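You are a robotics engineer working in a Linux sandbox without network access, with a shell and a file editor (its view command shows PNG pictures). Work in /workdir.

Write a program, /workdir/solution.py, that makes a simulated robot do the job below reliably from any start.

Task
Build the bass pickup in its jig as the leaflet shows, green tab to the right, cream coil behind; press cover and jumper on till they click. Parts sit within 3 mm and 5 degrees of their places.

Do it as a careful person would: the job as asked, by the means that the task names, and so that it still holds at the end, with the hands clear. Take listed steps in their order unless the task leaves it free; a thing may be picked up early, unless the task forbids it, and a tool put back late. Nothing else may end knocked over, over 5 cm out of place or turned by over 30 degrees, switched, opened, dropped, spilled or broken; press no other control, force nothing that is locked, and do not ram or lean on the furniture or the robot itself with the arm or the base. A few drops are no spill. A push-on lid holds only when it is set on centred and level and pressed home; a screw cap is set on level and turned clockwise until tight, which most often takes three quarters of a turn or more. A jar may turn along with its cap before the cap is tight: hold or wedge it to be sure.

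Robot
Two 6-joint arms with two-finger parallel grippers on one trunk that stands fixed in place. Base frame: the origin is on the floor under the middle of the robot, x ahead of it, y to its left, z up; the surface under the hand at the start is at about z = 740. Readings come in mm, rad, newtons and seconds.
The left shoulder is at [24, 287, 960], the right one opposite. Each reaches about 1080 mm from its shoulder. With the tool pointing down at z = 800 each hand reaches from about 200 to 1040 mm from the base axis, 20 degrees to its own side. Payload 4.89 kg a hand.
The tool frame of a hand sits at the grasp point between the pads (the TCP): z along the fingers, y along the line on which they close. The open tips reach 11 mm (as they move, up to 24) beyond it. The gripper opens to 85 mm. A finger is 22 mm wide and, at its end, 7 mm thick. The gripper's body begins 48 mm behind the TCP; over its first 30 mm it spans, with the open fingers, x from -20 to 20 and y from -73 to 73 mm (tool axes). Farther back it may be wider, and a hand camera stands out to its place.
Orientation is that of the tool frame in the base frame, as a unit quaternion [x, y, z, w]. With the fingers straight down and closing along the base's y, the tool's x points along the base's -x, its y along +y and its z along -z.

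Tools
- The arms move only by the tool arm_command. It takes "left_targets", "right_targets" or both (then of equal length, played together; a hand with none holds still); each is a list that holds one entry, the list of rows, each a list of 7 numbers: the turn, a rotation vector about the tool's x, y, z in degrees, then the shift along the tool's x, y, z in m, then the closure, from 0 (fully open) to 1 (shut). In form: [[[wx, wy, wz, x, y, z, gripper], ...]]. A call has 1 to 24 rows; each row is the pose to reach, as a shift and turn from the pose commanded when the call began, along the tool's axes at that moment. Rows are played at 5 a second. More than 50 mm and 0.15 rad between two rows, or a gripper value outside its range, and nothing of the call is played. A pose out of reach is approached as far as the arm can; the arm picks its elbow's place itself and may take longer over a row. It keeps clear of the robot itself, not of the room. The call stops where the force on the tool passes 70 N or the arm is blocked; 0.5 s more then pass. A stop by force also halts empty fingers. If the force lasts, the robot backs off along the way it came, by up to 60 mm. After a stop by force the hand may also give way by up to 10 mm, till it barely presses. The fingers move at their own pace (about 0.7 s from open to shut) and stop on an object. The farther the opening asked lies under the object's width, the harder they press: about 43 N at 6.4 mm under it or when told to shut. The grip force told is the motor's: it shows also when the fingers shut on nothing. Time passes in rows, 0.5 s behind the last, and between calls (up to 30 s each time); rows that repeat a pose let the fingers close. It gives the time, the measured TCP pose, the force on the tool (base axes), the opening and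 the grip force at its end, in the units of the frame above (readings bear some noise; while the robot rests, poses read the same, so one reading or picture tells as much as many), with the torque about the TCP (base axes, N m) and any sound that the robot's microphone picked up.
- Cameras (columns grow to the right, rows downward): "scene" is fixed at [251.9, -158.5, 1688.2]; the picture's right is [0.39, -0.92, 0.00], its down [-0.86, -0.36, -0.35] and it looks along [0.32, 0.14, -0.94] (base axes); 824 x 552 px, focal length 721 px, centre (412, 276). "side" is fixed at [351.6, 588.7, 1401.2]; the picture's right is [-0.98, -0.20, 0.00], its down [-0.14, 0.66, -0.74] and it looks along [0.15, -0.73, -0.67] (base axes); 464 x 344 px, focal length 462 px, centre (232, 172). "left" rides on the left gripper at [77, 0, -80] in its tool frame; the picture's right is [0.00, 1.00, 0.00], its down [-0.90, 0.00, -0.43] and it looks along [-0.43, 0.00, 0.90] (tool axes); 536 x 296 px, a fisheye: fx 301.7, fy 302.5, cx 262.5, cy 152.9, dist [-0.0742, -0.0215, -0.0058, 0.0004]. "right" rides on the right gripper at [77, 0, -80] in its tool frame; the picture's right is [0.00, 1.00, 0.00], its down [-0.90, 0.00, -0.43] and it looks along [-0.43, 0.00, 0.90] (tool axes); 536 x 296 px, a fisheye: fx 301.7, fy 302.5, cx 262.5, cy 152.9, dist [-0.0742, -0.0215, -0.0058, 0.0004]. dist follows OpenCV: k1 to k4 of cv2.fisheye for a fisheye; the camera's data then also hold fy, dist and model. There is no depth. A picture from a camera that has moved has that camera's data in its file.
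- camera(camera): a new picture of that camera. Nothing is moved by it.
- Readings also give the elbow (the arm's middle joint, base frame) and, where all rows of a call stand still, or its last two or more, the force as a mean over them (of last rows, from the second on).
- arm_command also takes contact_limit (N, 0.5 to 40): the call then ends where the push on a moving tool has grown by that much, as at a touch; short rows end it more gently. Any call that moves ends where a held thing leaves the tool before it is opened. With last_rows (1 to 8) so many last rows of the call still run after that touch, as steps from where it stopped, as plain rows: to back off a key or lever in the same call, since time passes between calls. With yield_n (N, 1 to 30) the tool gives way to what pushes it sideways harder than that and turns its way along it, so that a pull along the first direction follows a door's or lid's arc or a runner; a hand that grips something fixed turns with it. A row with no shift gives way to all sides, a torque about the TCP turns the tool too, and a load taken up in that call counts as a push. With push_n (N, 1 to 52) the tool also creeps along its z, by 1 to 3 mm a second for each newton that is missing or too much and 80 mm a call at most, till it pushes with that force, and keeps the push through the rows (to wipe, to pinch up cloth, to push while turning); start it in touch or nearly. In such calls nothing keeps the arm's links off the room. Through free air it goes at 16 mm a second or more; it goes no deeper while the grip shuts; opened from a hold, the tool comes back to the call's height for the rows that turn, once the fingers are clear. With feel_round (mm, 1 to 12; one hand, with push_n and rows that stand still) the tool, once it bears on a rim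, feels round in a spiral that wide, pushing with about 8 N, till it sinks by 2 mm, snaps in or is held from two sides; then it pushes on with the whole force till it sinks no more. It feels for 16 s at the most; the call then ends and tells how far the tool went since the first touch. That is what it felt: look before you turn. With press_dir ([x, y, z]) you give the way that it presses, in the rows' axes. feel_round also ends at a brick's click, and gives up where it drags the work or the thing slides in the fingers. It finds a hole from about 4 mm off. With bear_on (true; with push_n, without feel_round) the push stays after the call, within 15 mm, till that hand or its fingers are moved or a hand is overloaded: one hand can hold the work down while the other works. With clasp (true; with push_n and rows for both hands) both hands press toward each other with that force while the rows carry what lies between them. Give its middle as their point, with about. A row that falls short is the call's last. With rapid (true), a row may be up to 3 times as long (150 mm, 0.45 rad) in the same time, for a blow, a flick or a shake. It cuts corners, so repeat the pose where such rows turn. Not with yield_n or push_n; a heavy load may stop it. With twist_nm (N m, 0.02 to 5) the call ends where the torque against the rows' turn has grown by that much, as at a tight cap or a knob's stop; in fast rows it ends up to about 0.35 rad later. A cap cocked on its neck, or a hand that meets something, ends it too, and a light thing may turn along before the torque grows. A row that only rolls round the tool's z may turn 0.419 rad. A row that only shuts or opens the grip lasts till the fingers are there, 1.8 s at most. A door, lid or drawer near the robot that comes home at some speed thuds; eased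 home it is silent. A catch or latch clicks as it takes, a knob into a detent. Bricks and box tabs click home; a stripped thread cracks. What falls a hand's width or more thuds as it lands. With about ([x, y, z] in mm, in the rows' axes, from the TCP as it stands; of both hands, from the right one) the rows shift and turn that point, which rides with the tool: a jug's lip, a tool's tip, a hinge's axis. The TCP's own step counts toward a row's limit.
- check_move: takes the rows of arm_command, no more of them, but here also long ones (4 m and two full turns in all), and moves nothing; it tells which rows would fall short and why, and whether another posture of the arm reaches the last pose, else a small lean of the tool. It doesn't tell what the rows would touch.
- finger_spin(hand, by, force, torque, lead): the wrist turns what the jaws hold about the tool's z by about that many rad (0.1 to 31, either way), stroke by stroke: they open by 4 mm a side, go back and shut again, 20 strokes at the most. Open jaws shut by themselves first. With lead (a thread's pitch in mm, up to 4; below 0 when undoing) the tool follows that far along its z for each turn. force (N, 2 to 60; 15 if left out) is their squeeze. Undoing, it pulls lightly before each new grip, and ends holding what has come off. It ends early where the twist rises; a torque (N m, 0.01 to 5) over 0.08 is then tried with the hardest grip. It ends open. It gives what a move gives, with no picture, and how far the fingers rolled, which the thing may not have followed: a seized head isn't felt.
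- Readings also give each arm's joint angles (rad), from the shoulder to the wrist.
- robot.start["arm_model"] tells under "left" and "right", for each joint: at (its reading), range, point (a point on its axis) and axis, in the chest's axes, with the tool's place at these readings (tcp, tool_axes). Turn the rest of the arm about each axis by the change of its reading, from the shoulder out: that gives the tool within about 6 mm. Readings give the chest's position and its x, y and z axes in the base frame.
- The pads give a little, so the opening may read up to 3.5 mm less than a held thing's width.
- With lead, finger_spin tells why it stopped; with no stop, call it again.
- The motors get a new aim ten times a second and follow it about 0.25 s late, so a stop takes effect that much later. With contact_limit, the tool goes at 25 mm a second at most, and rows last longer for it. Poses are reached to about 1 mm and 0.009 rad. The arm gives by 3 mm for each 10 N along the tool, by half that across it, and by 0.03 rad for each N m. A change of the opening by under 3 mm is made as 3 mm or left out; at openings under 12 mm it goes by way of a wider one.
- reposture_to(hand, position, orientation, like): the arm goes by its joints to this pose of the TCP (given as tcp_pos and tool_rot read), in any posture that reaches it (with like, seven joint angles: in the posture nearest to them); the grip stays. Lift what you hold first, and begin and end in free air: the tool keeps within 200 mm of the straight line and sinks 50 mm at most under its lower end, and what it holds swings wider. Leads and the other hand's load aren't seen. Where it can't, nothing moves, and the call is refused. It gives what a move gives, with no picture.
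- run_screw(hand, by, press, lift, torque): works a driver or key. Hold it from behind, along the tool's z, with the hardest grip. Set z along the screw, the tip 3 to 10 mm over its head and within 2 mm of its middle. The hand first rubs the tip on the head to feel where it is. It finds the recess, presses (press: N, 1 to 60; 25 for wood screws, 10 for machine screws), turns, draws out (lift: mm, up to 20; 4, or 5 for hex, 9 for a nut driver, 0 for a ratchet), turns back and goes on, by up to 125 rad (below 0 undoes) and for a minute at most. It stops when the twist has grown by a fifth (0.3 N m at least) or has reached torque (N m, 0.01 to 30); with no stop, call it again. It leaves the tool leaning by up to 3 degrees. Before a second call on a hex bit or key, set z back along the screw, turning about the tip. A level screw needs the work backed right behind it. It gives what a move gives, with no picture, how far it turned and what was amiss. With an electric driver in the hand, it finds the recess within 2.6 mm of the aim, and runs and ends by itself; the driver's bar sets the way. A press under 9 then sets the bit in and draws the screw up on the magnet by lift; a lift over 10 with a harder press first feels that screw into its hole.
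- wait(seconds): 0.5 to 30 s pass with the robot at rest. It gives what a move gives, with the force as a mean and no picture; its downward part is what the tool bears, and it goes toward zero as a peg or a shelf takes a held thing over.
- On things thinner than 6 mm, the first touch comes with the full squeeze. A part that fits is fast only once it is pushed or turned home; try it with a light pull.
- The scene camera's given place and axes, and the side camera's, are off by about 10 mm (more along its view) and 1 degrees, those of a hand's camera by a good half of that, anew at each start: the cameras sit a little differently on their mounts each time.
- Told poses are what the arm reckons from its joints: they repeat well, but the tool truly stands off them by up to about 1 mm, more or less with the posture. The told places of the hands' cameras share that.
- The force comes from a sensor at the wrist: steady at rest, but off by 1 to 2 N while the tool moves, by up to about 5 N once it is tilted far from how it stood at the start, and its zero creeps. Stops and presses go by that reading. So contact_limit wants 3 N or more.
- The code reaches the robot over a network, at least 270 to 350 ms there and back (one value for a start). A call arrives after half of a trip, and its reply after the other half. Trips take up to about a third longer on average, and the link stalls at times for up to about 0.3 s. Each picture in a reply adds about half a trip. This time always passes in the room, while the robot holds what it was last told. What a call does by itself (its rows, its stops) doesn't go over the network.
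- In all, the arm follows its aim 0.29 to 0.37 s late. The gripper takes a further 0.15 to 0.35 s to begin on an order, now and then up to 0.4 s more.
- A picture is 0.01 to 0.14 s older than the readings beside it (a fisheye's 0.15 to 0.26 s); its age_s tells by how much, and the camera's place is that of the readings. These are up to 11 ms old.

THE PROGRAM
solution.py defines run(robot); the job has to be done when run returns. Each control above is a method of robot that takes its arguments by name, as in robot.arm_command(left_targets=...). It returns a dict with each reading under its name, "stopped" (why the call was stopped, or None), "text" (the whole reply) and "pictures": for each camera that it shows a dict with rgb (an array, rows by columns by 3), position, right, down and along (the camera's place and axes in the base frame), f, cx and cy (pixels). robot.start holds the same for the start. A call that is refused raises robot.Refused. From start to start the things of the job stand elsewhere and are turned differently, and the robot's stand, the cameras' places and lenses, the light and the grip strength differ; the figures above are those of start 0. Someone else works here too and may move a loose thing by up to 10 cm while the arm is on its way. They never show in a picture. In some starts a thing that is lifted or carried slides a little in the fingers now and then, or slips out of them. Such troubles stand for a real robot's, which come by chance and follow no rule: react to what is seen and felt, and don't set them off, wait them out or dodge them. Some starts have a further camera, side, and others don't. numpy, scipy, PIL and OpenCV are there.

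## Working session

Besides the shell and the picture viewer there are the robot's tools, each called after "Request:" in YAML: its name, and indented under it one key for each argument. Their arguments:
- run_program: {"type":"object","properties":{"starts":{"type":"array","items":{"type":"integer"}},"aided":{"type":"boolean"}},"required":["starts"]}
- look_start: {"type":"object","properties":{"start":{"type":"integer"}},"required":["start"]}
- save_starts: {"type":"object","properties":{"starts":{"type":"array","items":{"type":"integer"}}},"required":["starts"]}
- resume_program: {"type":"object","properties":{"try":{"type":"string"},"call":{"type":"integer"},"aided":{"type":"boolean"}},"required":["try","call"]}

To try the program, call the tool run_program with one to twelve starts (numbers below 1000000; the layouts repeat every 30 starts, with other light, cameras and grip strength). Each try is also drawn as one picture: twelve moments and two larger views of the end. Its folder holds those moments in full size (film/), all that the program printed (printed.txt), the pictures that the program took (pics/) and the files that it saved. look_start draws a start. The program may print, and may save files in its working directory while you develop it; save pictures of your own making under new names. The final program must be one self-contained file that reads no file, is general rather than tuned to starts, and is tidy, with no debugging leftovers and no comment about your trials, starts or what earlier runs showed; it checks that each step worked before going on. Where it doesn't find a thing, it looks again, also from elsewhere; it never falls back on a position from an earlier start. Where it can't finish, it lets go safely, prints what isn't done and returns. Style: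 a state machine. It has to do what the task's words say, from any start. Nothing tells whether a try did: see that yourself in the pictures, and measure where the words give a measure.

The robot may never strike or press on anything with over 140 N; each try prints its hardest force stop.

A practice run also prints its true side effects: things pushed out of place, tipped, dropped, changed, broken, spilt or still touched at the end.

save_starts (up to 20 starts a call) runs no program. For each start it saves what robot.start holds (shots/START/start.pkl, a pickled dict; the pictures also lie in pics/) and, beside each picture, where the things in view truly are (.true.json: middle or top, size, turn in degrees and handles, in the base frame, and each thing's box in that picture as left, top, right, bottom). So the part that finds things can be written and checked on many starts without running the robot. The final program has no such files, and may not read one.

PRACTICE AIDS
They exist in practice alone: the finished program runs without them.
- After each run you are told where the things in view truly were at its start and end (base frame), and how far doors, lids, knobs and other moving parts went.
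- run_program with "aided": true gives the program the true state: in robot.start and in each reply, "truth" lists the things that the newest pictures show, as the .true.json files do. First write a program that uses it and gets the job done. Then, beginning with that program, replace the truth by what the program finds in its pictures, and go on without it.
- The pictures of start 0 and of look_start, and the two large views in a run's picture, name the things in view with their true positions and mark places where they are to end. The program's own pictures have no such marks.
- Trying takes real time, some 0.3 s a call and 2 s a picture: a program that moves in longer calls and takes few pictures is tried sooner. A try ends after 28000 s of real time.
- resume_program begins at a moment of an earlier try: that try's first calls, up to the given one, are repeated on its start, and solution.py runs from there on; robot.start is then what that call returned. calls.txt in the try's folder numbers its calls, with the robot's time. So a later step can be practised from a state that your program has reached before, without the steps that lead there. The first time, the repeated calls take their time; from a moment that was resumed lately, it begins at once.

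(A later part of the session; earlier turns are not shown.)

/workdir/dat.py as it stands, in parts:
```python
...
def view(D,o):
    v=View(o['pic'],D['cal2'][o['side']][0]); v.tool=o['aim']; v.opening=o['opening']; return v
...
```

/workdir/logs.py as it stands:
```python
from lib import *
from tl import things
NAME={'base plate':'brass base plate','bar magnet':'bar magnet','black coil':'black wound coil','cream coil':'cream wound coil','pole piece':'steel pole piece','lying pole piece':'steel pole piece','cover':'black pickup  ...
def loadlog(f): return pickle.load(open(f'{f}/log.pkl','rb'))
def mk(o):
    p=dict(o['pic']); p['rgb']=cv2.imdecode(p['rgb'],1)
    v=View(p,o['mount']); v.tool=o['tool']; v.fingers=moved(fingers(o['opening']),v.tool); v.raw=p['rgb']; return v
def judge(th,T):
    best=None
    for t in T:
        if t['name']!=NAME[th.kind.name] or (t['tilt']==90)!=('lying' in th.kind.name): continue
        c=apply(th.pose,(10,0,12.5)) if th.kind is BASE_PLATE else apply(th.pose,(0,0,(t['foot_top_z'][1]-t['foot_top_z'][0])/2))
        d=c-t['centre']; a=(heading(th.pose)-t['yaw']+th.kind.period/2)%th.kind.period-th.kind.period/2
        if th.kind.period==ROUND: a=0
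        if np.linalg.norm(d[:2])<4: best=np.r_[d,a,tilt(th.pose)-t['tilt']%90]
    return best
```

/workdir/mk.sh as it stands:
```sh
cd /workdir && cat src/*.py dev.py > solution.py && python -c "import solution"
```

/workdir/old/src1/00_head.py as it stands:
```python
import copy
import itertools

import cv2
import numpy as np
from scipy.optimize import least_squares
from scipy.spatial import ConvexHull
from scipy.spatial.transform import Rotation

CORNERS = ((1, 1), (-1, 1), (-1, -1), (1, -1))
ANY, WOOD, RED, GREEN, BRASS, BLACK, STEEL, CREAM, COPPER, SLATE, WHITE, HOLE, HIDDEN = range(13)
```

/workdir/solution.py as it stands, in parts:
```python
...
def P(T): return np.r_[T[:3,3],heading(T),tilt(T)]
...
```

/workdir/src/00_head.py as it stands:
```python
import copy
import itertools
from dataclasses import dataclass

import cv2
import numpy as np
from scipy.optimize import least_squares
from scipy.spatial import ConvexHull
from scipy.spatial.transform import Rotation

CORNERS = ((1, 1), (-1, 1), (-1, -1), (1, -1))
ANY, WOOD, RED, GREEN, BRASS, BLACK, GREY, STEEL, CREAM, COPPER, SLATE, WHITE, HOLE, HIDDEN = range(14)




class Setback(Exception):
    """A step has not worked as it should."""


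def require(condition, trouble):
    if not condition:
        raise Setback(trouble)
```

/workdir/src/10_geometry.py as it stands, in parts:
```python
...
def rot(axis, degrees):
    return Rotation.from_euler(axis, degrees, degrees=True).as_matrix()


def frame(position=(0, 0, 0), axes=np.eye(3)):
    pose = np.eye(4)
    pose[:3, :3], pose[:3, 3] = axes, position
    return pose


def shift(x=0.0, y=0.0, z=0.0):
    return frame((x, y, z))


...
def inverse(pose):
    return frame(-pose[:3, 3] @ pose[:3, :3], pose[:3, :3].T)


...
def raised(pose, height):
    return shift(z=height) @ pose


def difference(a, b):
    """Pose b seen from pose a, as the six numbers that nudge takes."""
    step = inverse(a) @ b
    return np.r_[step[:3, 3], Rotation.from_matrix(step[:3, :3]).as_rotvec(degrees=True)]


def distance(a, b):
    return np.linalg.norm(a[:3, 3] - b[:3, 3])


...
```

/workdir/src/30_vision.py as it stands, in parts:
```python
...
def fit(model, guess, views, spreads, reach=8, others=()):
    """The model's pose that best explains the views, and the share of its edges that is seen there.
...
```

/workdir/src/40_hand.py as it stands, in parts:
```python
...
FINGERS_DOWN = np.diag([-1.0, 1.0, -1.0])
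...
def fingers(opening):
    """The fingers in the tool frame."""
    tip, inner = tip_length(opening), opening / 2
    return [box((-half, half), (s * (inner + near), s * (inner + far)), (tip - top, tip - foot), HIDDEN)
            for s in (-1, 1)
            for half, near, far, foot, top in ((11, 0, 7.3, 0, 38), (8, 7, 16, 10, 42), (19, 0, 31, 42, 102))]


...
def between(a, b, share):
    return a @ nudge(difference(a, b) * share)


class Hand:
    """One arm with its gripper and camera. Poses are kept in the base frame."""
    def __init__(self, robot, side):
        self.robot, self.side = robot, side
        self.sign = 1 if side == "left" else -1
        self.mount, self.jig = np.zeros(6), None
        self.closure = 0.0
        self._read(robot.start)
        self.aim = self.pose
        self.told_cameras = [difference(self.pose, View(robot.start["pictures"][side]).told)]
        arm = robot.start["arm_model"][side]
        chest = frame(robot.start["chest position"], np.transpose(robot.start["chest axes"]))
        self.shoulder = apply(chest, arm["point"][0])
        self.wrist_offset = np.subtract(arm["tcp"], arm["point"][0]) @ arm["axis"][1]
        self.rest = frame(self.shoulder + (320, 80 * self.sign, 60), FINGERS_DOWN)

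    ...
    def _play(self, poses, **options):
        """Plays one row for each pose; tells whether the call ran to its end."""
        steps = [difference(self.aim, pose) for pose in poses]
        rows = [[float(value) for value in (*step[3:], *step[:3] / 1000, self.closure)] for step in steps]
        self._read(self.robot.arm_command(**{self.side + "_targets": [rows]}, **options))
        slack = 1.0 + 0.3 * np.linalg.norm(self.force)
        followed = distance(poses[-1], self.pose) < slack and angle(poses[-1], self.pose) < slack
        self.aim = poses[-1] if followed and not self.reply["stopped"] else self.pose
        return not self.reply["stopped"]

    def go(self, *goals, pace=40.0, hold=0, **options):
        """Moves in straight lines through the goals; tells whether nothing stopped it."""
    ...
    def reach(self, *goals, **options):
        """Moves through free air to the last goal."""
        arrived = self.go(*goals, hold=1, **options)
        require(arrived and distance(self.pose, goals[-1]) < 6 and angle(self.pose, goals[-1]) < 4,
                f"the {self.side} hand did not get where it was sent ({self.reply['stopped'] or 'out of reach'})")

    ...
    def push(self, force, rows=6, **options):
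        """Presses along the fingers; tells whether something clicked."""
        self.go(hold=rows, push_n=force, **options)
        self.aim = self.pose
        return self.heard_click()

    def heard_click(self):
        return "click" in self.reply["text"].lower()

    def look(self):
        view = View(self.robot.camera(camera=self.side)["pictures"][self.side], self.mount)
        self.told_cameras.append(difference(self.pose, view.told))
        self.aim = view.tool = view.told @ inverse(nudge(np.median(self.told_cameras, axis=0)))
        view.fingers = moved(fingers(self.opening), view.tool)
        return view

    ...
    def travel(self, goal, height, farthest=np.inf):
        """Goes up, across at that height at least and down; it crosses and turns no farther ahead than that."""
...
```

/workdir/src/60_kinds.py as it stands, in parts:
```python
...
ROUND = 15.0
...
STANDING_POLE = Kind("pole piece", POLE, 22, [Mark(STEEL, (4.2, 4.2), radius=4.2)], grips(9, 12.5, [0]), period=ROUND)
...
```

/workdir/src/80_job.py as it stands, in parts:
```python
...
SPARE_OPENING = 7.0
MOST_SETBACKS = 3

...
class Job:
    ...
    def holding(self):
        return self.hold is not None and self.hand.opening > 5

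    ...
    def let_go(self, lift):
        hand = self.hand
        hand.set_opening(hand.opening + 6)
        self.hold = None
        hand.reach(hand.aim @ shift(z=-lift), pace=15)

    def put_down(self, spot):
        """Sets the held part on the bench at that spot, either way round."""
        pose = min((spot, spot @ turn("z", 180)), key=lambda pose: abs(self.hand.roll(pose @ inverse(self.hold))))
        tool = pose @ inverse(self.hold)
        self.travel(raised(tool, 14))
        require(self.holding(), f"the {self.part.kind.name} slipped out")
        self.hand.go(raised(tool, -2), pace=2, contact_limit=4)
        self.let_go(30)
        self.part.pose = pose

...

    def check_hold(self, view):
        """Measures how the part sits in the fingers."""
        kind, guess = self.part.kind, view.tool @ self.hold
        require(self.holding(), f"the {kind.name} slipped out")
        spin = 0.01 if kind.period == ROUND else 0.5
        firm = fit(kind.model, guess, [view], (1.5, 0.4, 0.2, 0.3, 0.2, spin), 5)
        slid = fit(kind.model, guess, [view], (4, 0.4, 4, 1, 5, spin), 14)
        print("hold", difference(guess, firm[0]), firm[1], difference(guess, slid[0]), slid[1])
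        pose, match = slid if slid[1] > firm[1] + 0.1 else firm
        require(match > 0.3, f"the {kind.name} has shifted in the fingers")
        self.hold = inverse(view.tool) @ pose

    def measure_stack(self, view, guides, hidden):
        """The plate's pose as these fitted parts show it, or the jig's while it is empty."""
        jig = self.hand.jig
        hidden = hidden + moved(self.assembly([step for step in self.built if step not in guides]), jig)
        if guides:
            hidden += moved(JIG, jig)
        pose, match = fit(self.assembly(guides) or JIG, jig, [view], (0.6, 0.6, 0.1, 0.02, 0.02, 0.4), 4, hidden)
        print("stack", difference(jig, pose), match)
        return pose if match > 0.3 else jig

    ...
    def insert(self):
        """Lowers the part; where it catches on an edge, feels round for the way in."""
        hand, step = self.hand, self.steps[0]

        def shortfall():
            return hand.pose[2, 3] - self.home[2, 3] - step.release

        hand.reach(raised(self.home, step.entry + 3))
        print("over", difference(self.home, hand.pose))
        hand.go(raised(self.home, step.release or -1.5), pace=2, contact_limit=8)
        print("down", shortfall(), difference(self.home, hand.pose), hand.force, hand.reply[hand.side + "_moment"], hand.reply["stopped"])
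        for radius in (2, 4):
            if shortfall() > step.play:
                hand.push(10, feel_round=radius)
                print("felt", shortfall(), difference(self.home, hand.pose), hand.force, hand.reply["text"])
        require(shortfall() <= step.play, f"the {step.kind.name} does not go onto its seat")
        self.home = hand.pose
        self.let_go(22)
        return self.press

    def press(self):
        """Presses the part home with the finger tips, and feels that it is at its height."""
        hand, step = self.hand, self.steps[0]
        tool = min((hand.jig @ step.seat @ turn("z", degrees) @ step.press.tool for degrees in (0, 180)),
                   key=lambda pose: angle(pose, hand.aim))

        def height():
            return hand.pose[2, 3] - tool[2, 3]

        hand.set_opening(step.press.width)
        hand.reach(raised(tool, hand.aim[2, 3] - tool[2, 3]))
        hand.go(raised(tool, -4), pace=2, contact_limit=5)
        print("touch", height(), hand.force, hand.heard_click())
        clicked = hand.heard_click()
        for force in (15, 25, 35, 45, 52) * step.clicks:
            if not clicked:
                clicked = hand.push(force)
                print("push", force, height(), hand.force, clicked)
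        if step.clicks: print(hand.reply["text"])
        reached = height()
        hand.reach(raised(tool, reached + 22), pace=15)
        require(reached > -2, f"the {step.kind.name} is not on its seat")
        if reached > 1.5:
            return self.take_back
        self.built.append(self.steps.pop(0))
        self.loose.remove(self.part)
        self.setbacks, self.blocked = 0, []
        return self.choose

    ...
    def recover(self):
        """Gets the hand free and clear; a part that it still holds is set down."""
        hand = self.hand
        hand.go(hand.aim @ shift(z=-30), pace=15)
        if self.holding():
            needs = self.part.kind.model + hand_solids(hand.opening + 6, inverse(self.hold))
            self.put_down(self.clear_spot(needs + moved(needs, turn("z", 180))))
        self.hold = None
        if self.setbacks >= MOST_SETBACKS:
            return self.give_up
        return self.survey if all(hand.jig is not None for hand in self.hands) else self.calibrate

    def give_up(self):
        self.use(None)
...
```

```bash
cd /workdir && cat > sh.sh <<'E'
grep -v '^   look\|^-- \(choose\|grasp\|insert\|press\|calib\)\|^\(left\|right\)_\|^chest\|^clock\|^$' runs/$1/dev.txt | sed 's/stopped in row/@/; s/; the commanded pose.*//; s/the force on the tool changed by as much as was asked/F/' | cut -c1-${2:-170}
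E
sh sh.sh 013_start16 230
```

```text
-- start None None call 0 t 0
-- survey None right call 37 t 74
-- approach base plate left call 62 t 0
-- line_up base plate left call 69 t 141
hold [-0.66 -0.08  0.26  0.12 -0.15 -0.01] 0.81 [-0.68 -0.09  0.39  0.76 -0.14  0.02] 0.82
hold [ 0.01 -0.03  0.21  0.06  0.08 -0.01] 0.84 [ 0.   -0.02  0.41  0.29  0.28 -0.01] 0.84
stack [-0.06  0.05 -0.01  0.   -0.    0.02] 0.78
over [-0.1   0.48 -9.21  0.16  0.09  0.25]
down 0.60 [ 0.19  0.2  -0.6   0.08  0.01  0.25] [-1.5  1.   3.1] [-0.06, -0.13, 0.0] None
touch 0.10 [-0.2  0.   1.3] False
-- approach bar magnet left call 81 t 163
-- line_up bar magnet left call 88 t 176
hold [-0.12 -0.28 -0.08  0.03  0.05 -0.07] 0.59 [ 1.14 -0.22 -2.72  0.3  -2.23 -0.25] 0.63
hold [ 0.07 -0.01 -0.02  0.   -0.07 -0.1 ] 0.55 [ 1.01  0.02 -2.1   0.03 -2.18 -0.17] 0.57
stack [-0.27  0.06  0.04 -0.   -0.   -0.04] 0.66
over [-0.51 -0.18 -8.98  0.22  0.07  0.49]
down 0.28 [-0.61  0.03 -0.28  0.06 -0.09  0.49] [ 0.5 -0.7  2.3] [-0.15, -0.02, 0.02] None
touch 0.00 [-0.6  0.4 -0.1] False
-- approach black coil right call 101 t 201
-- line_up black coil right call 108 t 216
hold [ 0.31 -0.05  0.34  0.01 -0.56 -0.06] 0.74 [ 0.33 -0.05  0.35 -0.01 -0.91 -0.04] 0.75
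hold [-0.1  -0.01  0.1   0.02 -0.15 -0.06] 0.73 [-0.9   0.03  1.04  0.16  0.32 -0.03] 0.74
stack [-0.29 -0.16  0.01  0.   -0.    0.39] 0.79
over [ -0.61   0.99 -20.59   0.12   0.11  -0.13]
down 0.48 [-0.25 -0.19 -0.48 -0.12 -0.29 -0.05] [-0.6 -0.2  0.5] [0.06, 0.02, -0.05] @ 12 (right hand): F
touch -0.02 [0.2 0.7 0.9] False
-- approach cream coil right call 120 t 238
-- line_up cream coil right call 127 t 250
hold [ 0.45 -0.17  0.31  0.1  -0.02  0.12] 0.84 [-0.16 -0.02  1.1   0.64  0.51  0.1 ] 0.86
hold [-0.23  0.03  0.22  0.07  0.14  0.01] 0.85 [-0.82  0.14  0.96  0.41  0.69 -0.02] 0.86
stack [ 0.38  0.45  0.08 -0.   -0.   -0.06] 0.84
over [ -0.75   0.32 -20.36   0.15  -0.19   0.3 ]
down 0.36 [-0.72  0.56 -7.36  0.15 -0.19  0.3 ] [-0.1  0.3 -0.2] [-0.04, -0.01, -0.01] None
touch -0.13 [ 0.2 -0.4  0.8] False
-- approach pole piece right call 139 t 272
-- line_up pole piece right call 146 t 284
hold [ 0.27 -0.21  0.01  0.04  0.    0.  ] 0.86 [ 0.1  -0.12  0.36  0.26 -0.41  0.  ] 0.91
hold [ 0.05 -0.05  0.    0.01 -0.    0.  ] 0.94 [ 0.11 -0.03  0.02  0.08 -0.28  0.  ] 0.94
stack [-0.21  0.55 -0.   -0.   -0.    0.29] 0.73
over [ -0.4    0.01 -19.9    0.18   0.42  -0.11]
down 0.30 [-0.4   0.22 -5.8   0.02  0.26 -0.11] [-0.2 -0.2  1.3] [0.0, -0.01, -0.01] None
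touch -0.33 [0.  0.2 1.7] False
-- approach pole piece right call 158 t 306
-- line_up pole piece right call 165 t 317
hold [ 0.64 -0.24  0.01  0.05  0.    0.  ] 0.97 [ 0.24 -0.15  0.62  0.32 -0.3   0.  ] 0.98
hold [-0.01 -0.06  0.    0.01 -0.   -0.  ] 0.40 [-0.12 -0.05  0.14  0.11 -0.08  0.  ] 0.45
stack [ 0.15  0.41  0.02 -0.    0.    0.31] 0.77
over [  0.38  -0.35 -20.69   0.1   -0.3    0.07]
down -0.01 [ 0.09 -0.24 -5.49  0.1  -0.3   0.07] [-0.2  0.2  0.9] [-0.05, -0.01, -0.02] None
touch -0.53 [ 0.2 -0.2  0.7] False
-- approach pole piece right call 177 t 339
-- line_up pole piece right call 184 t 351
hold [ 0.73 -0.09  0.01  0.02  0.    0.  ] 0.15 [ 1.9   0.07  1.28 -0.14  0.9   0.  ] 0.34
hold [-1.42  0.13 -0.02 -0.03 -0.01  0.  ] 0.43 [-0.5   0.16 -1.11 -0.34 -0.29 -0.  ] 0.49
stack [ 0.2   0.52  0.   -0.    0.    0.25] 0.63
over [  0.01  -0.11 -20.09   0.07   0.19   0.01]
down 0.69 [-0.07  0.36 -6.18  0.07  0.19  0.01] [-0.2 -0.3  2.4] [0.01, 0.01, -0.01] None
touch -0.42 [ 0.4 -0.4  1.1] False
-- approach pole piece left call 197 t 376
-- line_up pole piece left call 204 t 391
hold [-0.09 -0.17 -0.    0.03 -0.   -0.  ] 0.96 [ 0.18 -0.11 -0.11  0.24 -0.53  0.  ] 0.96
hold [ 0.09 -0.11  0.    0.02  0.    0.  ] 1.00 [ 0.03 -0.08  0.11  0.17 -0.09  0.  ] 1.00
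stack [ 0.67  0.74  0.01 -0.    0.    0.06] 0.61
over [  0.45   0.35 -20.59  -0.45  -0.08   0.11]
down 0.49 [ 0.35 -0.24 -5.99 -0.28 -0.08  0.11] [-0.2 -0.2  0.5] [0.02, 0.02, -0.02] None
touch -0.09 [-0.2  0.1  1. ] False
-- approach pole piece left call 216 t 413
-- line_up pole piece left call 223 t 424
hold [ 0.05 -0.05  0.    0.01 -0.    0.  ] 0.87 [ 0.1  -0.03 -0.    0.07 -0.18  0.  ] 0.87
hold [ 0.04  0.    0.   -0.    0.   -0.  ] 0.81 [ 0.08 -0.02 -0.08  0.06 -0.03 -0.  ] 0.80
stack [ 0.41  0.15  0.12  0.   -0.01  0.07] 0.67
over [ -0.66   0.7  -20.58   0.41  -0.08  -0.37]
down 0.28 [-0.46  0.1  -5.78  0.41 -0.08 -0.37] [-0.1  0.6 -0.1] [-0.09, -0.05, -0.01] None
touch -0.00 [-0.2  0.   0.8] False
-- approach pole piece left call 235 t 446
-- line_up pole piece left call 242 t 459
hold [-0.07 -0.09 -0.    0.02 -0.    0.  ] 0.85 [-0.03 -0.02  0.02  0.05 -0.05  0.  ] 0.88
hold [-0.11 -0.07 -0.    0.01 -0.   -0.  ] 0.81 [-0.13 -0.04  0.02  0.07  0.06 -0.  ] 0.82
stack [ 1.04  0.06  0.09  0.   -0.    0.26] 0.64
over [ -0.37   0.75 -20.71  -0.26  -0.08   0.14]
down 0.31 [-0.07  0.16 -5.81 -0.26 -0.08  0.14] [-0.3 -0.4  0.1] [0.07, -0.07, -0.01] None
touch -0.00 [-0.4  0.5  0.3] False
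-- approach pole piece left call 254 t 482
-- line_up pole piece left call 261 t 494
hold [-0.18  0.03 -0.   -0.01 -0.    0.  ] 0.80 [-0.1  -0.03 -0.13  0.09 -0.01 -0.  ] 0.78
hold [-0.02 -0.06  0.    0.01  0.   -0.  ] 0.79 [-0.11 -0.06  0.08  0.13  0.04 -0.  ] 0.78
stack [ 1.01  0.54  0.06  0.   -0.    0.02] 0.67
over [  0.26  -1.13 -19.74   0.01  -0.16  -0.1 ]
down -0.46 [ 0.17  0.67 -5.04  0.17  0.32  0.39] [-0.6  0.6  0.3] [-0.07, -0.05, -0.01] None
touch 0.00 [-0.3  0.4  0.6] False
-- approach pole piece right call 274 t 520
-- line_up pole piece right call 281 t 534
hold [-0.1  -0.14 -0.    0.03 -0.   -0.  ] 0.92 [-0.07 -0.11  0.18  0.24 -0.43  0.  ] 0.93
hold [ 0.2  -0.16  0.    0.03  0.   -0.  ] 0.92 [-0.14 -0.12  0.41  0.27 -0.12 -0.  ] 0.92
stack [ 0.75  0.62  0.07  0.    0.   -0.07] 0.67
over [  0.17  -1.64 -20.04  -0.13  -0.26   0.17]
down 10.14 [ -0.23  -0.44 -15.64  -0.05  -0.18  -0.15] [-0.9 -0.9 -0.1] [0.08, -0.09, -0.01] @ 6 (right hand): F
felt -1.36 [-0.13 -0.73 -4.14  0.2   0.06 -0.15] [-1.  -1.   2.7] clock: 550.3
right joints allow a turn about the tool's z of: [1.047, -5.061]
the right tool went since the first touch: [0.1, -0.1, -11.3]
@ 6 (right hand): it sank and bears again, or is held from two sides
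touch -0.22 [-0.9 -1.2  2.4] False
-- approach cover left call 296 t 567
-- line_up cover left call 303 t 582
hold [ 0.45 -0.14  0.08  0.36 -0.44 -0.08] 0.74 [ 0.56 -0.07  0.01  0.6  -0.66 -0.05] 0.74
hold [-0.02  0.05  0.01  0.14 -0.06  0.07] 0.77 [-0.    0.07  0.01  0.2  -0.08  0.07] 0.77
stack [ 0.42  0.11 -0.   -0.   -0.    0.05] 0.53
over [ -0.18  -0.15 -25.11   0.4    0.07   0.1 ]
down 1.01 [-0.49  0.46 -1.02  0.24 -0.1   0.1 ] [-0.9  1.   4.4] [-0.09, -0.14, 0.0] None
touch 1.02 [-0.2 -0.1  0.9] False
   ~ heard: snap
push 15 -1.28 [-2.   2.2 15.7] False
push 25 -0.48 [-1.8  3.3 26. ] False
push 35 -0.68 [-3.   4.3 34.9] False
push 45 -1.38 [-5.7  6.7 48.4] False
push 52 -1.98 [-7.1  7.6 53.1] False
left joints allow a turn about the tool's z of: [1.92, -4.014]
Setback: the left hand did not get where it was sent (@ 3 (left hand): the held thing left the tool
-- recover cover left call 320 t 616
-- survey cover left call 321 t 617
Setback: no cover is in view
-- recover cover right call 346 t 0
-- survey cover right call 347 t 661
Setback: no cover is in view
-- recover cover left call 372 t 0
-- give_up cover left call 373 t 704
Not done: cover, jumper
```

```bash
cd /workdir && sh sh.sh 013_start3 200
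```

```text
-- start None None call 0 t 0
-- survey None right call 37 t 79
-- approach base plate left call 62 t 0
-- line_up base plate left call 69 t 147
hold [-1.03  0.02  0.34  0.23 -0.17 -0.46] 0.77 [-1.06  0.05  0.63  1.02  0.01 -0.47] 0.77
hold [ 0.04  0.03  0.25  0.14  0.1  -0.02] 0.78 [ 0.02  0.05  0.51  0.65  0.32 -0.02] 0.78
stack [-0.26  0.1  -0.04 -0.   -0.    0.04] 0.79
over [-0.03 -0.31 -8.52 -0.05  0.26 -0.33]
down 0.62 [ 0.26  0.54 -0.62 -0.05  0.26 -0.33] [-1.7  1.   4.7] [-0.04, -0.02, 0.01] None
touch -0.02 [ 0.6 -0.5  0.6] False
-- approach bar magnet left call 81 t 170
-- line_up bar magnet left call 88 t 183
hold [ 0.2  -0.53  0.06  0.01 -0.14 -0.42] 0.61 [ 2.63 -0.21 -2.84  0.03 -1.62 -0.53] 0.73
hold [ 0.09  0.03  0.07 -0.   -0.04  0.07] 0.60 [-1.14 -0.06  0.97  0.03 -0.49 -0.01] 0.68
stack [-0.01  0.02  0.02  0.   -0.    0.37] 0.64
over [ 0.43  0.17 -8.15 -0.11  0.22 -0.02]
down 0.46 [ 0.11 -0.02 -0.45 -0.11  0.7  -0.02] [-0.8  0.4  6.1] [0.36, 0.09, 0.06] None
touch 3.08 [ 0.2 -0.4  0.9] False
-- take_back bar magnet left call 100 t 204
Setback: the bar magnet does not go home
-- recover bar magnet left call 104 t 212
-- survey bar magnet left call 109 t 222
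-- approach bar magnet right call 134 t 0
-- line_up bar magnet right call 141 t 287
hold [ 0.19 -0.02 -0.05 -0.   -0.1  -0.24] 0.88 [ 1.17  0.09 -1.92  0.03 -1.78 -0.26] 0.92
hold [-0.08  0.1  -0.   -0.01 -0.12  0.07] 0.64 [ 1.4   0.25 -2.87 -0.11 -2.76 -0.07] 0.74
stack [-0.05 -0.02  0.12 -0.   -0.    0.45] 0.85
over [-0.08  0.23 -7.81 -0.07 -0.47  0.  ]
down -0.19 [ 0.09  0.23  0.19 -0.15 -0.23  0.  ] [ 0.  -0.2  2.1] [-0.13, 0.02, 0.0] None
touch -0.22 [-0.3 -0.6  0.2] False
-- approach black coil right call 153 t 308
-- line_up black coil right call 160 t 321
hold [-0.32  0.11  0.1  -0.02 -0.07 -0.11] 0.73 [-0.67  0.06  0.53 -0.24  0.15 -0.09] 0.74
hold [ 0.04  0.04  0.03 -0.01 -0.    0.03] 0.71 [-0.09  0.01  0.19 -0.09  0.12  0.03] 0.71
stack [ 0.   -0.35  0.04  0.   -0.    0.46] 0.81
over [ -0.14  -0.51 -19.71   0.2   -0.4   -0.07]
down 0.61 [-0.37 -0.72 -0.61  0.2  -0.4  -0.07] [-1.4 -1.2  4.3] [0.07, -0.07, 0.02] None
touch 0.18 [ 0.3 -0.4  0.3] False
-- approach cream coil right call 172 t 344
Setback: the fingers did not get the cream coil
-- recover cream coil right call 179 t 356
-- survey cream coil right call 180 t 358
-- approach cream coil right call 206 t 409
-- line_up cream coil right call 213 t 423
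hold [-0.56  0.19  0.4   0.03 -0.28 -0.05] 0.84 [-0.97  0.17  0.99 -0.08  0.02 -0.05] 0.85
hold [-0.1  -0.02  0.2   0.02  0.01  0.02] 0.87 [-0.55 -0.05  0.8  -0.08  0.49  0.02] 0.87
stack [-0.14  0.42  0.07 -0.   -0.    0.05] 0.76
over [ -0.02  -0.07 -20.32   0.12   0.05   0.03]
down 0.42 [ 0.02  0.04 -7.42  0.04 -0.03  0.03] [-0.4 -0.6 -0.7] [0.07, -0.09, 0.03] None
touch 0.18 [-0.4 -0.5  1.2] False
-- approach pole piece right call 225 t 446
-- line_up pole piece right call 232 t 458
hold [ 0.01  0.16  0.   -0.03 -0.   -0.  ] 0.81 [ 0.1   0.06  0.01 -0.13 -0.29 -0.  ] 0.81
hold [-0.09  0.   -0.   -0.   -0.    0.  ] 0.39 [-0.1   0.05  0.08 -0.11 -0.04 -0.  ] 0.38
stack [ 0.44  0.32  0.05 -0.   -0.    0.02] 0.67
over [ -0.84   0.63 -19.75  -0.13   0.33   0.06]
down -0.85 [-0.64  0.42 -4.65 -0.13  0.33  0.06] [-0.3 -0.7  0.5] [0.05, 0.03, 0.04] None
touch -0.21 [ 0.3 -0.5 -0.2] False
-- approach pole piece right call 245 t 484
-- line_up pole piece right call 253 t 501
hold [ 0.31  0.12  0.01 -0.02  0.   -0.  ] 0.98 [ 0.21  0.06  0.19 -0.14 -0.15 -0.  ] 0.97
hold [ 0.03  0.01  0.   -0.    0.   -0.  ] 0.19 [ 1.41  0.01  1.32 -0.03  0.8   0.  ] 0.18
Setback: the pole piece has shifted in the fingers
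-- recover pole piece right call 257 t 0
-- survey pole piece right call 262 t 517
-- approach pole piece left call 287 t 0
-- line_up pole piece left call 294 t 576
hold [-0.75 -0.17 -0.02  0.03 -0.   -0.  ] 0.64 [ 0.06 -0.17 -0.88  0.34  0.04 -0.  ] 0.67
hold [ 0.01 -0.1  -0.    0.02  0.    0.  ] 0.52 [ 0.15 -0.06 -0.19  0.13  0.13 -0.  ] 0.52
stack [ 0.82  0.55  0.05 -0.   -0.    0.04] 0.67
over [  0.29  -0.45 -20.03   0.19  -0.08  -0.17]
down 0.33 [ 0.19 -0.54 -5.83  0.19 -0.08 -0.17] [ 0.9 -1.3 -0.3] [0.19, 0.12, 0.0] None
touch -0.21 [ 0.9 -1.1  0.8] False
-- approach pole piece left call 306 t 598
-- line_up pole piece left call 314 t 613
hold [-0.82 -0.14 -0.02  0.03 -0.   -0.  ] 0.96 [-0.33 -0.08 -0.56  0.16  0.08 -0.  ] 0.95
hold [ 0.21 -0.03  0.    0.01  0.    0.  ] 0.48 [ 0.18 -0.02  0.02  0.03  0.05 -0.  ] 0.48
stack [ 1.01  0.37 -0.   -0.    0.    0.34] 0.64
over [  0.52  -0.55 -19.89  -0.28   0.08   0.14]
down 0.09 [ 0.02  0.16 -5.59  0.13  0.   -0.03] [ 0.4 -1.2 -0.6] [0.19, 0.06, 0.02] None
touch -0.22 [ 0.5 -1.2  0.8] False
-- approach pole piece right call 327 t 641
-- line_up pole piece right call 334 t 655
hold [ 0.23  0.08  0.   -0.02  0.   -0.  ] 0.21 [ 0.06  0.03  0.12 -0.07  0.02  0.  ] 0.17
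Setback: the pole piece has shifted in the fingers
-- recover pole piece right call 336 t 0
-- survey pole piece right call 341 t 669
-- approach pole piece right call 367 t 719
-- line_up pole piece right call 374 t 733
hold [-0.07  0.01 -0.   -0.   -0.   -0.  ] 0.12 [ 2.56 -0.02  2.26  0.04  1.43 -0.  ] 0.27
Setback: the pole piece has shifted in the fingers
-- recover pole piece right call 376 t 0
-- survey pole piece right call 381 t 747
-- approach pole piece right call 407 t 796
-- line_up pole piece right call 414 t 811
hold [-0.2   0.09 -0.   -0.02 -0.    0.  ] 0.25 [-0.15  0.05 -0.04 -0.11 -0.14 -0.  ] 0.18
Setback: the pole piece has shifted in the fingers
-- recover pole piece right call 416 t 0
-- give_up pole piece right call 421 t 824
Not done: pole piece, pole piece, pole piece, pole piece, pole piece, cover, jumper
```

```bash
cd /workdir && cat > t16.py <<'E'
from logs import *
L=loadlog(sys.argv[1]); prev={}
for i,o in enumerate(L):
    for t in o['truth'] or []:
        if t['name']==sys.argv[2]:
            r=(tuple(t['centre']),t['yaw'],t['tilt'])
            if r!=prev: print(i,o['tags'][:2],o['kind'],r,P(o['tool']))
            prev=r
E
python t16.py runs/013_start3 "cream wound coil"; grep -n "Setback" -B8 runs/013_start3/dev.txt | sed -n 10,22p | cut -c1-150
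cat src/00_head.py src/10_geometry.py src/20_models.py src/30_vision.py src/40_hand.py > solution.py; cat >> solution.py <<'E'

def run(robot):
    np.set_printoptions(suppress=True,precision=2,linewidth=170)
    rng=np.random.default_rng(1); out=open('dev.txt','w')
    for side in ('left','right'):
        h=Hand(robot,side); base=frame((600,60*h.sign,870),rot('z',-90*h.sign)@FINGERS_DOWN)
        h.reach(h.rest); h.travel(base,900)
        def mv(goals,tag,**k):
            h.go(*goals,**k); h.aim=goals[-1]
            print(side,tag,(h.pose[:3,3]-h.aim[:3,3]),difference(h.aim,h.pose)[3:],file=out)
        for k in range(7):
            a=shift(*rng.uniform(-30,30,2),20)@base
            mv([a],'far ',hold=1)
            b=shift(*rng.uniform(-.6,.6,2),-14)@a
            mv([b],'14  ',hold=1)
            c=shift(*rng.uniform(-1,1,2),-3)@b
            mv([c],'3   ',hold=1)
            mv([c],'stay',hold=3)
            mv([raised(c,-4)],'4slo',pace=2,contact_limit=8)
            mv([raised(c,-14)],'10sl',pace=2,contact_limit=8)
        h.travel(h.rest,900)
    out.close()
E
```

```text
0 ['calibrate', 'g'] None ((687.0, -246.0, 746.0), -93.0, 0) [554.36  29.98 971.46 179.78 179.85]
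56 ['survey', 'g'] cream coil ((595.0, -253.0, 746.0), -98.0, 0) [685.57 -84.33 923.87 179.91 174.78]
70 ['line_up', 'g'] cream coil ((646.0, -41.0, 805.0), -90.0, 0) [645.78 -40.52 829.44 -89.86 179.84]
71 ['line_up', 'g'] cream coil ((646.0, -40.0, 790.0), -90.0, 0) [645.34 -39.67 814.52 -89.88 179.66]
72 ['look_closely', 'approach'] pole piece ((647.0, -40.0, 768.0), -90.0, 0) [ 410.27 -153.79  847.    -75.43  179.67]
--
108-down 0.61 [-0.37 -0.72 -0.61  0.2  -0.4  -0.07] [-1.4 -1.2  4.3] [0.07, -0.07, 0.02] None
109--- press black coil right call 168 t 336
110-touch 0.18 [ 0.3 -0.4  0.3] False
111--- choose black coil right call 172 t 344
112--- approach cream coil right call 172 t 344
113-   look 54
114-   look 55
115--- grasp cream coil right call 176 t 0
116:Setback: the fingers did not get the cream coil
--
165-   look 76
166-   look 77
```

Request:
run_program:
  starts: [16]
  aided: true

```text
start 16: the program ran to its end; ended at 147 s after 90 calls; force stops 0; side effects: none; picture: runs/014_start16/film.png
truly, at the start (base frame, mm): brass base plate middle [557.0, 188.0, 763.0], turned -90.0 degrees; bar magnet middle [491.0, 196.0, 753.0], turned -90.0 degrees; cream wound coil middle [641.0, -132.0, 746.0], turned 114.0 degrees; black wound coil middle [576.0, -184.0, 746.0], turned -99.0 degrees; steel pole piece middle [378.0, 26.0, 751.0], turned -70.0 degrees; steel pole piece middle [505.0, -136.0, 751.0], turned -5.0 degrees; steel pole piece middle [649.0, 84.0, 751.0], turned -142.0 degrees; steel pole piece middle [540.0, -81.0, 751.0], turned -171.0 degrees; steel pole piece middle [450.0, -205.0, 751.0], turned -6.0 degrees; steel pole piece middle [392.0, 201.0, 751.0], turned -163.0 degrees; steel pole piece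 middle [494.0, 124.0, 751.0], turned -5.0 degrees; steel pole piece middle [509.0, -262.0, 751.0], turned -52.0 degrees; black pickup cover middle [644.0, 181.0, 750.0], turned 88.0 degrees; red jumper middle [626.0, -245.0, 746.0], turned 21.0 degrees; pickup leaflet middle [796.0, 10.0, 873.0], turned -90.0 degrees; white polish bottle middle [449.0, 373.0, 788.0], turned -90.0 degrees
truly, at the end (base frame, mm): brass base plate middle [557.0, 188.0, 763.0], turned -90.0 degrees; bar magnet middle [491.0, 196.0, 753.0], turned -90.0 degrees; cream wound coil middle [641.0, -132.0, 746.0], turned 114.0 degrees; black wound coil middle [576.0, -184.0, 746.0], turned -99.0 degrees; steel pole piece middle [378.0, 26.0, 751.0], turned -70.0 degrees; steel pole piece middle [505.0, -136.0, 751.0], turned -5.0 degrees; steel pole piece middle [649.0, 84.0, 751.0], turned -142.0 degrees; steel pole piece middle [540.0, -81.0, 751.0], turned -171.0 degrees; steel pole piece middle [450.0, -205.0, 751.0], turned -6.0 degrees; steel pole piece middle [392.0, 201.0, 751.0], turned -163.0 degrees; steel pole piece middle [494.0, 124.0, 751.0], turned -5.0 degrees; steel pole piece middle [509.0, -262.0, 751.0], turned -52.0 degrees; black pickup cover middle [644.0, 181.0, 750.0], turned 88.0 degrees; red jumper middle [626.0, -245.0, 746.0], turned 21.0 degrees; brass bush middle [411.0, -520.0, 757.0], turned -90.0 degrees; brass bush middle [411.0, -470.0, 757.0], turned -90.0 degrees
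```

```bash
cd /workdir && cat runs/014_start16/dev.txt; sh mk.sh
```

```text
left far  [-0.51  0.47  0.2 ] [0. 0. 0.]
left 14   [-0.28 -0.57 -0.1 ] [0.08 0.08 0.16]
left 3    [ 0.09 -0.21 -0.1 ] [0.08 0.08 0.16]
left stay [ 0.09 -0.21  0.  ] [0.   0.   0.16]
left 4slo [ 0.39 -0.31 -0.2 ] [0.   0.   0.16]
left 10sl [ 0.39 -0.71  0.  ] [0.08 0.08 0.16]
left far  [-0.56 -0.25  0.  ] [0.08 0.08 0.16]
left 14   [-0.22 -0.89  0.3 ] [0.   0.   0.16]
left 3    [-0.33 -0.96  0.1 ] [0.   0.   0.16]
left stay [-0.33 -0.86  0.1 ] [0.   0.   0.16]
left 4slo [ 0.27 -0.76 -0.4 ] [0.08 0.08 0.16]
left 10sl [-0.03 -0.66 -0.4 ] [0.   0.   0.16]
left far  [-0.38 -0.51 -0.4 ] [0. 0. 0.]
left 14   [ 0.15 -0.65  0.  ] [0.08 0.08 0.16]
left 3    [-0.12 -1.06 -0.1 ] [0.08 0.08 0.16]
left stay [-0.12 -1.06  0.  ] [0.   0.   0.16]
left 4slo [-0.02 -0.96 -0.2 ] [0.   0.   0.16]
left 10sl [-0.22 -0.66  0.2 ] [0.08 0.08 0.16]
left far  [-0.41 -0.54  0.  ] [0.08 0.08 0.16]
left 14   [-0.21 -0.78  0.1 ] [0.08 0.08 0.16]
left 3    [-0.08 -0.24 -0.1 ] [0.   0.   0.16]
left stay [-0.08 -0.24  0.  ] [0.   0.   0.16]
left 4slo [ 0.12 -0.34 -0.2 ] [0.08 0.08 0.16]
left 10sl [ 0.42 -0.44  0.5 ] [0.   0.   0.16]
left far  [ 0.1  -0.49 -0.1 ] [0.   0.   0.16]
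left 14   [ 0.25 -0.42  0.  ] [0.   0.   0.16]
left 3    [ 0.23 -0.56 -0.5 ] [0.08 0.08 0.16]
left stay [ 0.23 -0.56 -0.4 ] [0.   0.   0.16]
left 4slo [ 0.13 -0.46 -0.3 ] [0.08 0.08 0.16]
left 10sl [ 0.53 -0.56 -0.1 ] [0.08 0.08 0.16]
left far  [ 0.34 -0.65  0.3 ] [-0.08  0.08  0.16]
left 14   [ 0.09 -0.68  0.  ] [0.08 0.08 0.16]
left 3    [-0.44 -0.72  0.  ] [0.   0.   0.16]
left stay [-0.44 -0.72  0.  ] [0.   0.   0.16]
left 4slo [-0.54 -0.82 -0.2 ] [0.   0.   0.16]
left 10sl [ 0.06 -0.82  0.4 ] [0.08 0.08 0.16]
left far  [ 0.02 -0.22 -0.1 ] [0. 0. 0.]
left 14   [-0.53 -0.59  0.6 ] [0.08 0.08 0.16]
left 3    [ 0.09 -0.5   0.3 ] [0.   0.   0.16]
left stay [-0.01 -0.6   0.4 ] [0.   0.   0.16]
left 4slo [ 0.19 -0.8   0.1 ] [0.08 0.08 0.16]
left 10sl [ 0.19 -0.7  -0.2 ] [0.   0.   0.16]
right far  [ 0.82  0.09 -0.3 ] [ 0.    0.   -0.16]
right 14   [ 0.42  0.18 -0.1 ] [-0.16  0.   -0.16]
right 3    [ 0.59 -0.22 -0.1 ] [ 0.    0.   -0.16]
right stay [ 0.59 -0.22 -0.1 ] [ 0.    0.   -0.16]
right 4slo [ 0.19 -0.12 -0.3 ] [-0.16  0.   -0.16]
right 10sl [ 0.79 -0.22 -0.5 ] [-0.16  0.   -0.16]
right far  [ 0.52  0.52 -0.4 ] [ 0.    0.   -0.16]
right 14   [ 0.1  -0.12 -0.7 ] [-0.16  0.   -0.16]
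right 3    [ 0.42  0.47 -0.7 ] [-0.16  0.   -0.16]
right stay [ 0.42  0.47 -0.6 ] [ 0.    0.   -0.16]
right 4slo [ 0.22  0.37 -0.6 ] [-0.16  0.   -0.16]
right 10sl [ 0.62  0.47 -0.2 ] [-0.16  0.   -0.16]
right far  [ 0.02  0.11 -0.5 ] [-0.   -0.16 -0.16]
right 14   [ 0.39  0.17 -0.2 ] [ 0.    0.   -0.16]
right 3    [ 1.04 -0.07 -0.3 ] [ 0.    0.   -0.16]
right stay [ 1.04 -0.07 -0.3 ] [ 0.    0.   -0.16]
right 4slo [ 0.94  0.03 -0.6 ] [-0.16  0.   -0.16]
right 10sl [ 0.94  0.03 -0.1 ] [-0.16  0.   -0.16]
right far  [ 0.76  0.17 -0.8 ] [ 0.    0.   -0.16]
right 14   [0.68 0.01 0.1 ] [ 0.    0.   -0.16]
right 3    [ 1.21 -0.15 -0.3 ] [ 0.    0.   -0.16]
right stay [ 1.21 -0.05 -0.2 ] [ 0.    0.   -0.16]
right 4slo [ 0.51 -0.05 -0.5 ] [-0.16  0.   -0.16]
right 10sl [ 0.91 -0.25 -0.5 ] [ 0.    0.   -0.16]
right far  [ 0.19  0.64 -0.8 ] [-0.16  0.   -0.16]
right 14   [0.92 0.48 0.  ] [ 0.    0.   -0.16]
right 3    [ 0.92  0.02 -0.4 ] [-0.16  0.   -0.16]
right stay [ 0.92  0.02 -0.3 ] [ 0.    0.   -0.16]
right 4slo [ 0.82  0.12 -0.9 ] [-0.16  0.   -0.16]
right 10sl [ 0.82  0.12 -0.5 ] [-0.16  0.   -0.16]
right far  [ 0.42 -0.26 -0.9 ] [-0.16  0.   -0.16]
right 14   [ 0.41  0.31 -0.2 ] [ 0.    0.   -0.16]
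right 3    [ 1.16  0.27 -0.1 ] [ 0.    0.   -0.16]
right stay [ 1.16  0.27 -0.1 ] [ 0.    0.   -0.16]
right 4slo [ 1.16 -0.03 -0.6 ] [-0.16  0.   -0.16]
right 10sl [ 1.16  0.07 -0.4 ] [-0.16  0.   -0.16]
right far  [ 0.59  0.47 -0.3 ] [ 0.    0.   -0.16]
right 14   [0.6  0.77 0.  ] [-0.16  0.   -0.16]
right 3    [0.76 0.35 0.  ] [ 0.    0.   -0.16]
right stay [0.66 0.35 0.  ] [ 0.    0.   -0.16]
right 4slo [ 0.86  0.35 -0.1 ] [ 0.    0.   -0.16]
right 10sl [ 0.46  0.05 -0.6 ] [-0.16  0.   -0.16]
```

```bash
cd /workdir && python - <<'E'
s=open('src/40_hand.py').read()
s=s.replace("""        self.aim = poses[-1] if followed and not self.reply["stopped"] else self.pose
""","""        self.aim = between(poses[-1], self.pose, 0.4) if followed and not self.reply["stopped"] else self.pose
        self.clicked |= bool(re.search(r"^heard:.*(snap|click)", self.reply["text"], re.MULTILINE))
""")
s=s.replace("self.closure = 0.0\n","self.closure, self.clicked = 0.0, False\n")
s=s.replace('''        """Presses along the fingers; tells whether something clicked."""
        self.go(hold=rows, push_n=force, **options)
        self.aim = self.pose
        return self.heard_click()

    def heard_click(self):
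        return "click" in self.reply["text"].lower()
''','''        """Presses along the fingers."""
        self.go(hold=rows, push_n=force, **options)
        self.aim = self.pose

    def withdraw(self, length):
        """Backs away along the fingers, also where they rub on something as they leave."""
        goal = self.aim @ shift(z=-length)
        if not self.go(goal, pace=15):
            self.reach(goal, pace=15)
''')
s=s.replace("self.aim = view.tool = view.told","view.tool = view.told")
open('src/40_hand.py','w').write(s)
s=open('src/00_head.py').read()
s=s.replace("import itertools\n","import itertools\nimport re\n")
open('src/00_head.py','w').write(s)

s=open('src/80_job.py').read()
s=s.replace("hand.reach(hand.aim @ shift(z=-lift), pace=15)","hand.withdraw(lift)")
a=s.index("    def check_hold("); b=s.index("    def measure_stack(")
s=s[:a]+'''    def check_hold(self, view):
        """Measures how the part sits in the fingers."""
        kind, guess = self.part.kind, view.tool @ self.hold
        require(self.holding(), f"the {kind.name} slipped out")
        spin = 0.01 if kind.period == ROUND else 0.5
        pose, match = fit(kind.model, guess, [view], (2, 0.4, 0.2, 0.3, 0.2, spin), 8)
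        print("hold", difference(guess, pose), match)
        if kind is STANDING_POLE and match < 0.55:
            return  # a pole's bright top does not stand out against every ground
        require(match > 0.35 and distance(guess, pose) < 2.5, f"the {kind.name} has slid in the fingers")
        self.hold = inverse(view.tool) @ pose

'''+s[b:]
s=s.replace('''        hand.reach(raised(self.home, step.entry + 3))
        print("over", difference(self.home, hand.pose))
''','''        hand.clicked = False
        hand.reach(raised(self.home, step.entry + 4))
        hand.reach(raised(self.home, step.entry + 2))
        print("over", difference(self.home, hand.pose))
''')
s=s.replace('''hand.force, hand.reply["text"])''','''hand.force, hand.reply["stopped"])''')
a=s.index('        print("touch"'); b=s.index("        require(reached > -2")
s=s[:a]+'''        print("touch", height(), hand.force, hand.clicked)
        for force in (15, 25, 35, 45, 52) * step.clicks:
            if not hand.clicked:
                hand.push(force)
                print("push", force, height(), hand.force, hand.clicked)
        reached = height()
        hand.withdraw(22)
'''+s[b:]
s=s.replace("require(reached > -2,","require(reached > -2.5,").replace("if reached > 1.5:","if reached > 1.5 or step.clicks and not hand.clicked:")
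s=s.replace('''        hand.go(hand.aim @ shift(z=-30), pace=15)
        if self.holding():
''','''        hand.withdraw(30)
        if set_down := self.holding():
''')
s=s.replace('''            return self.give_up
        return self.survey if''','''            return self.give_up
        if set_down:
            return self.choose
        return self.survey if''')
s=s.replace("self.travel(raised(tool, 14))","self.travel(raised(tool, 20))")
s=s.replace("MOST_SETBACKS = 3","MOST_SETBACKS = 4")
open('src/80_job.py','w').write(s)
E
sh mk.sh; python -c "import solution"
```

```text
(no output)
```

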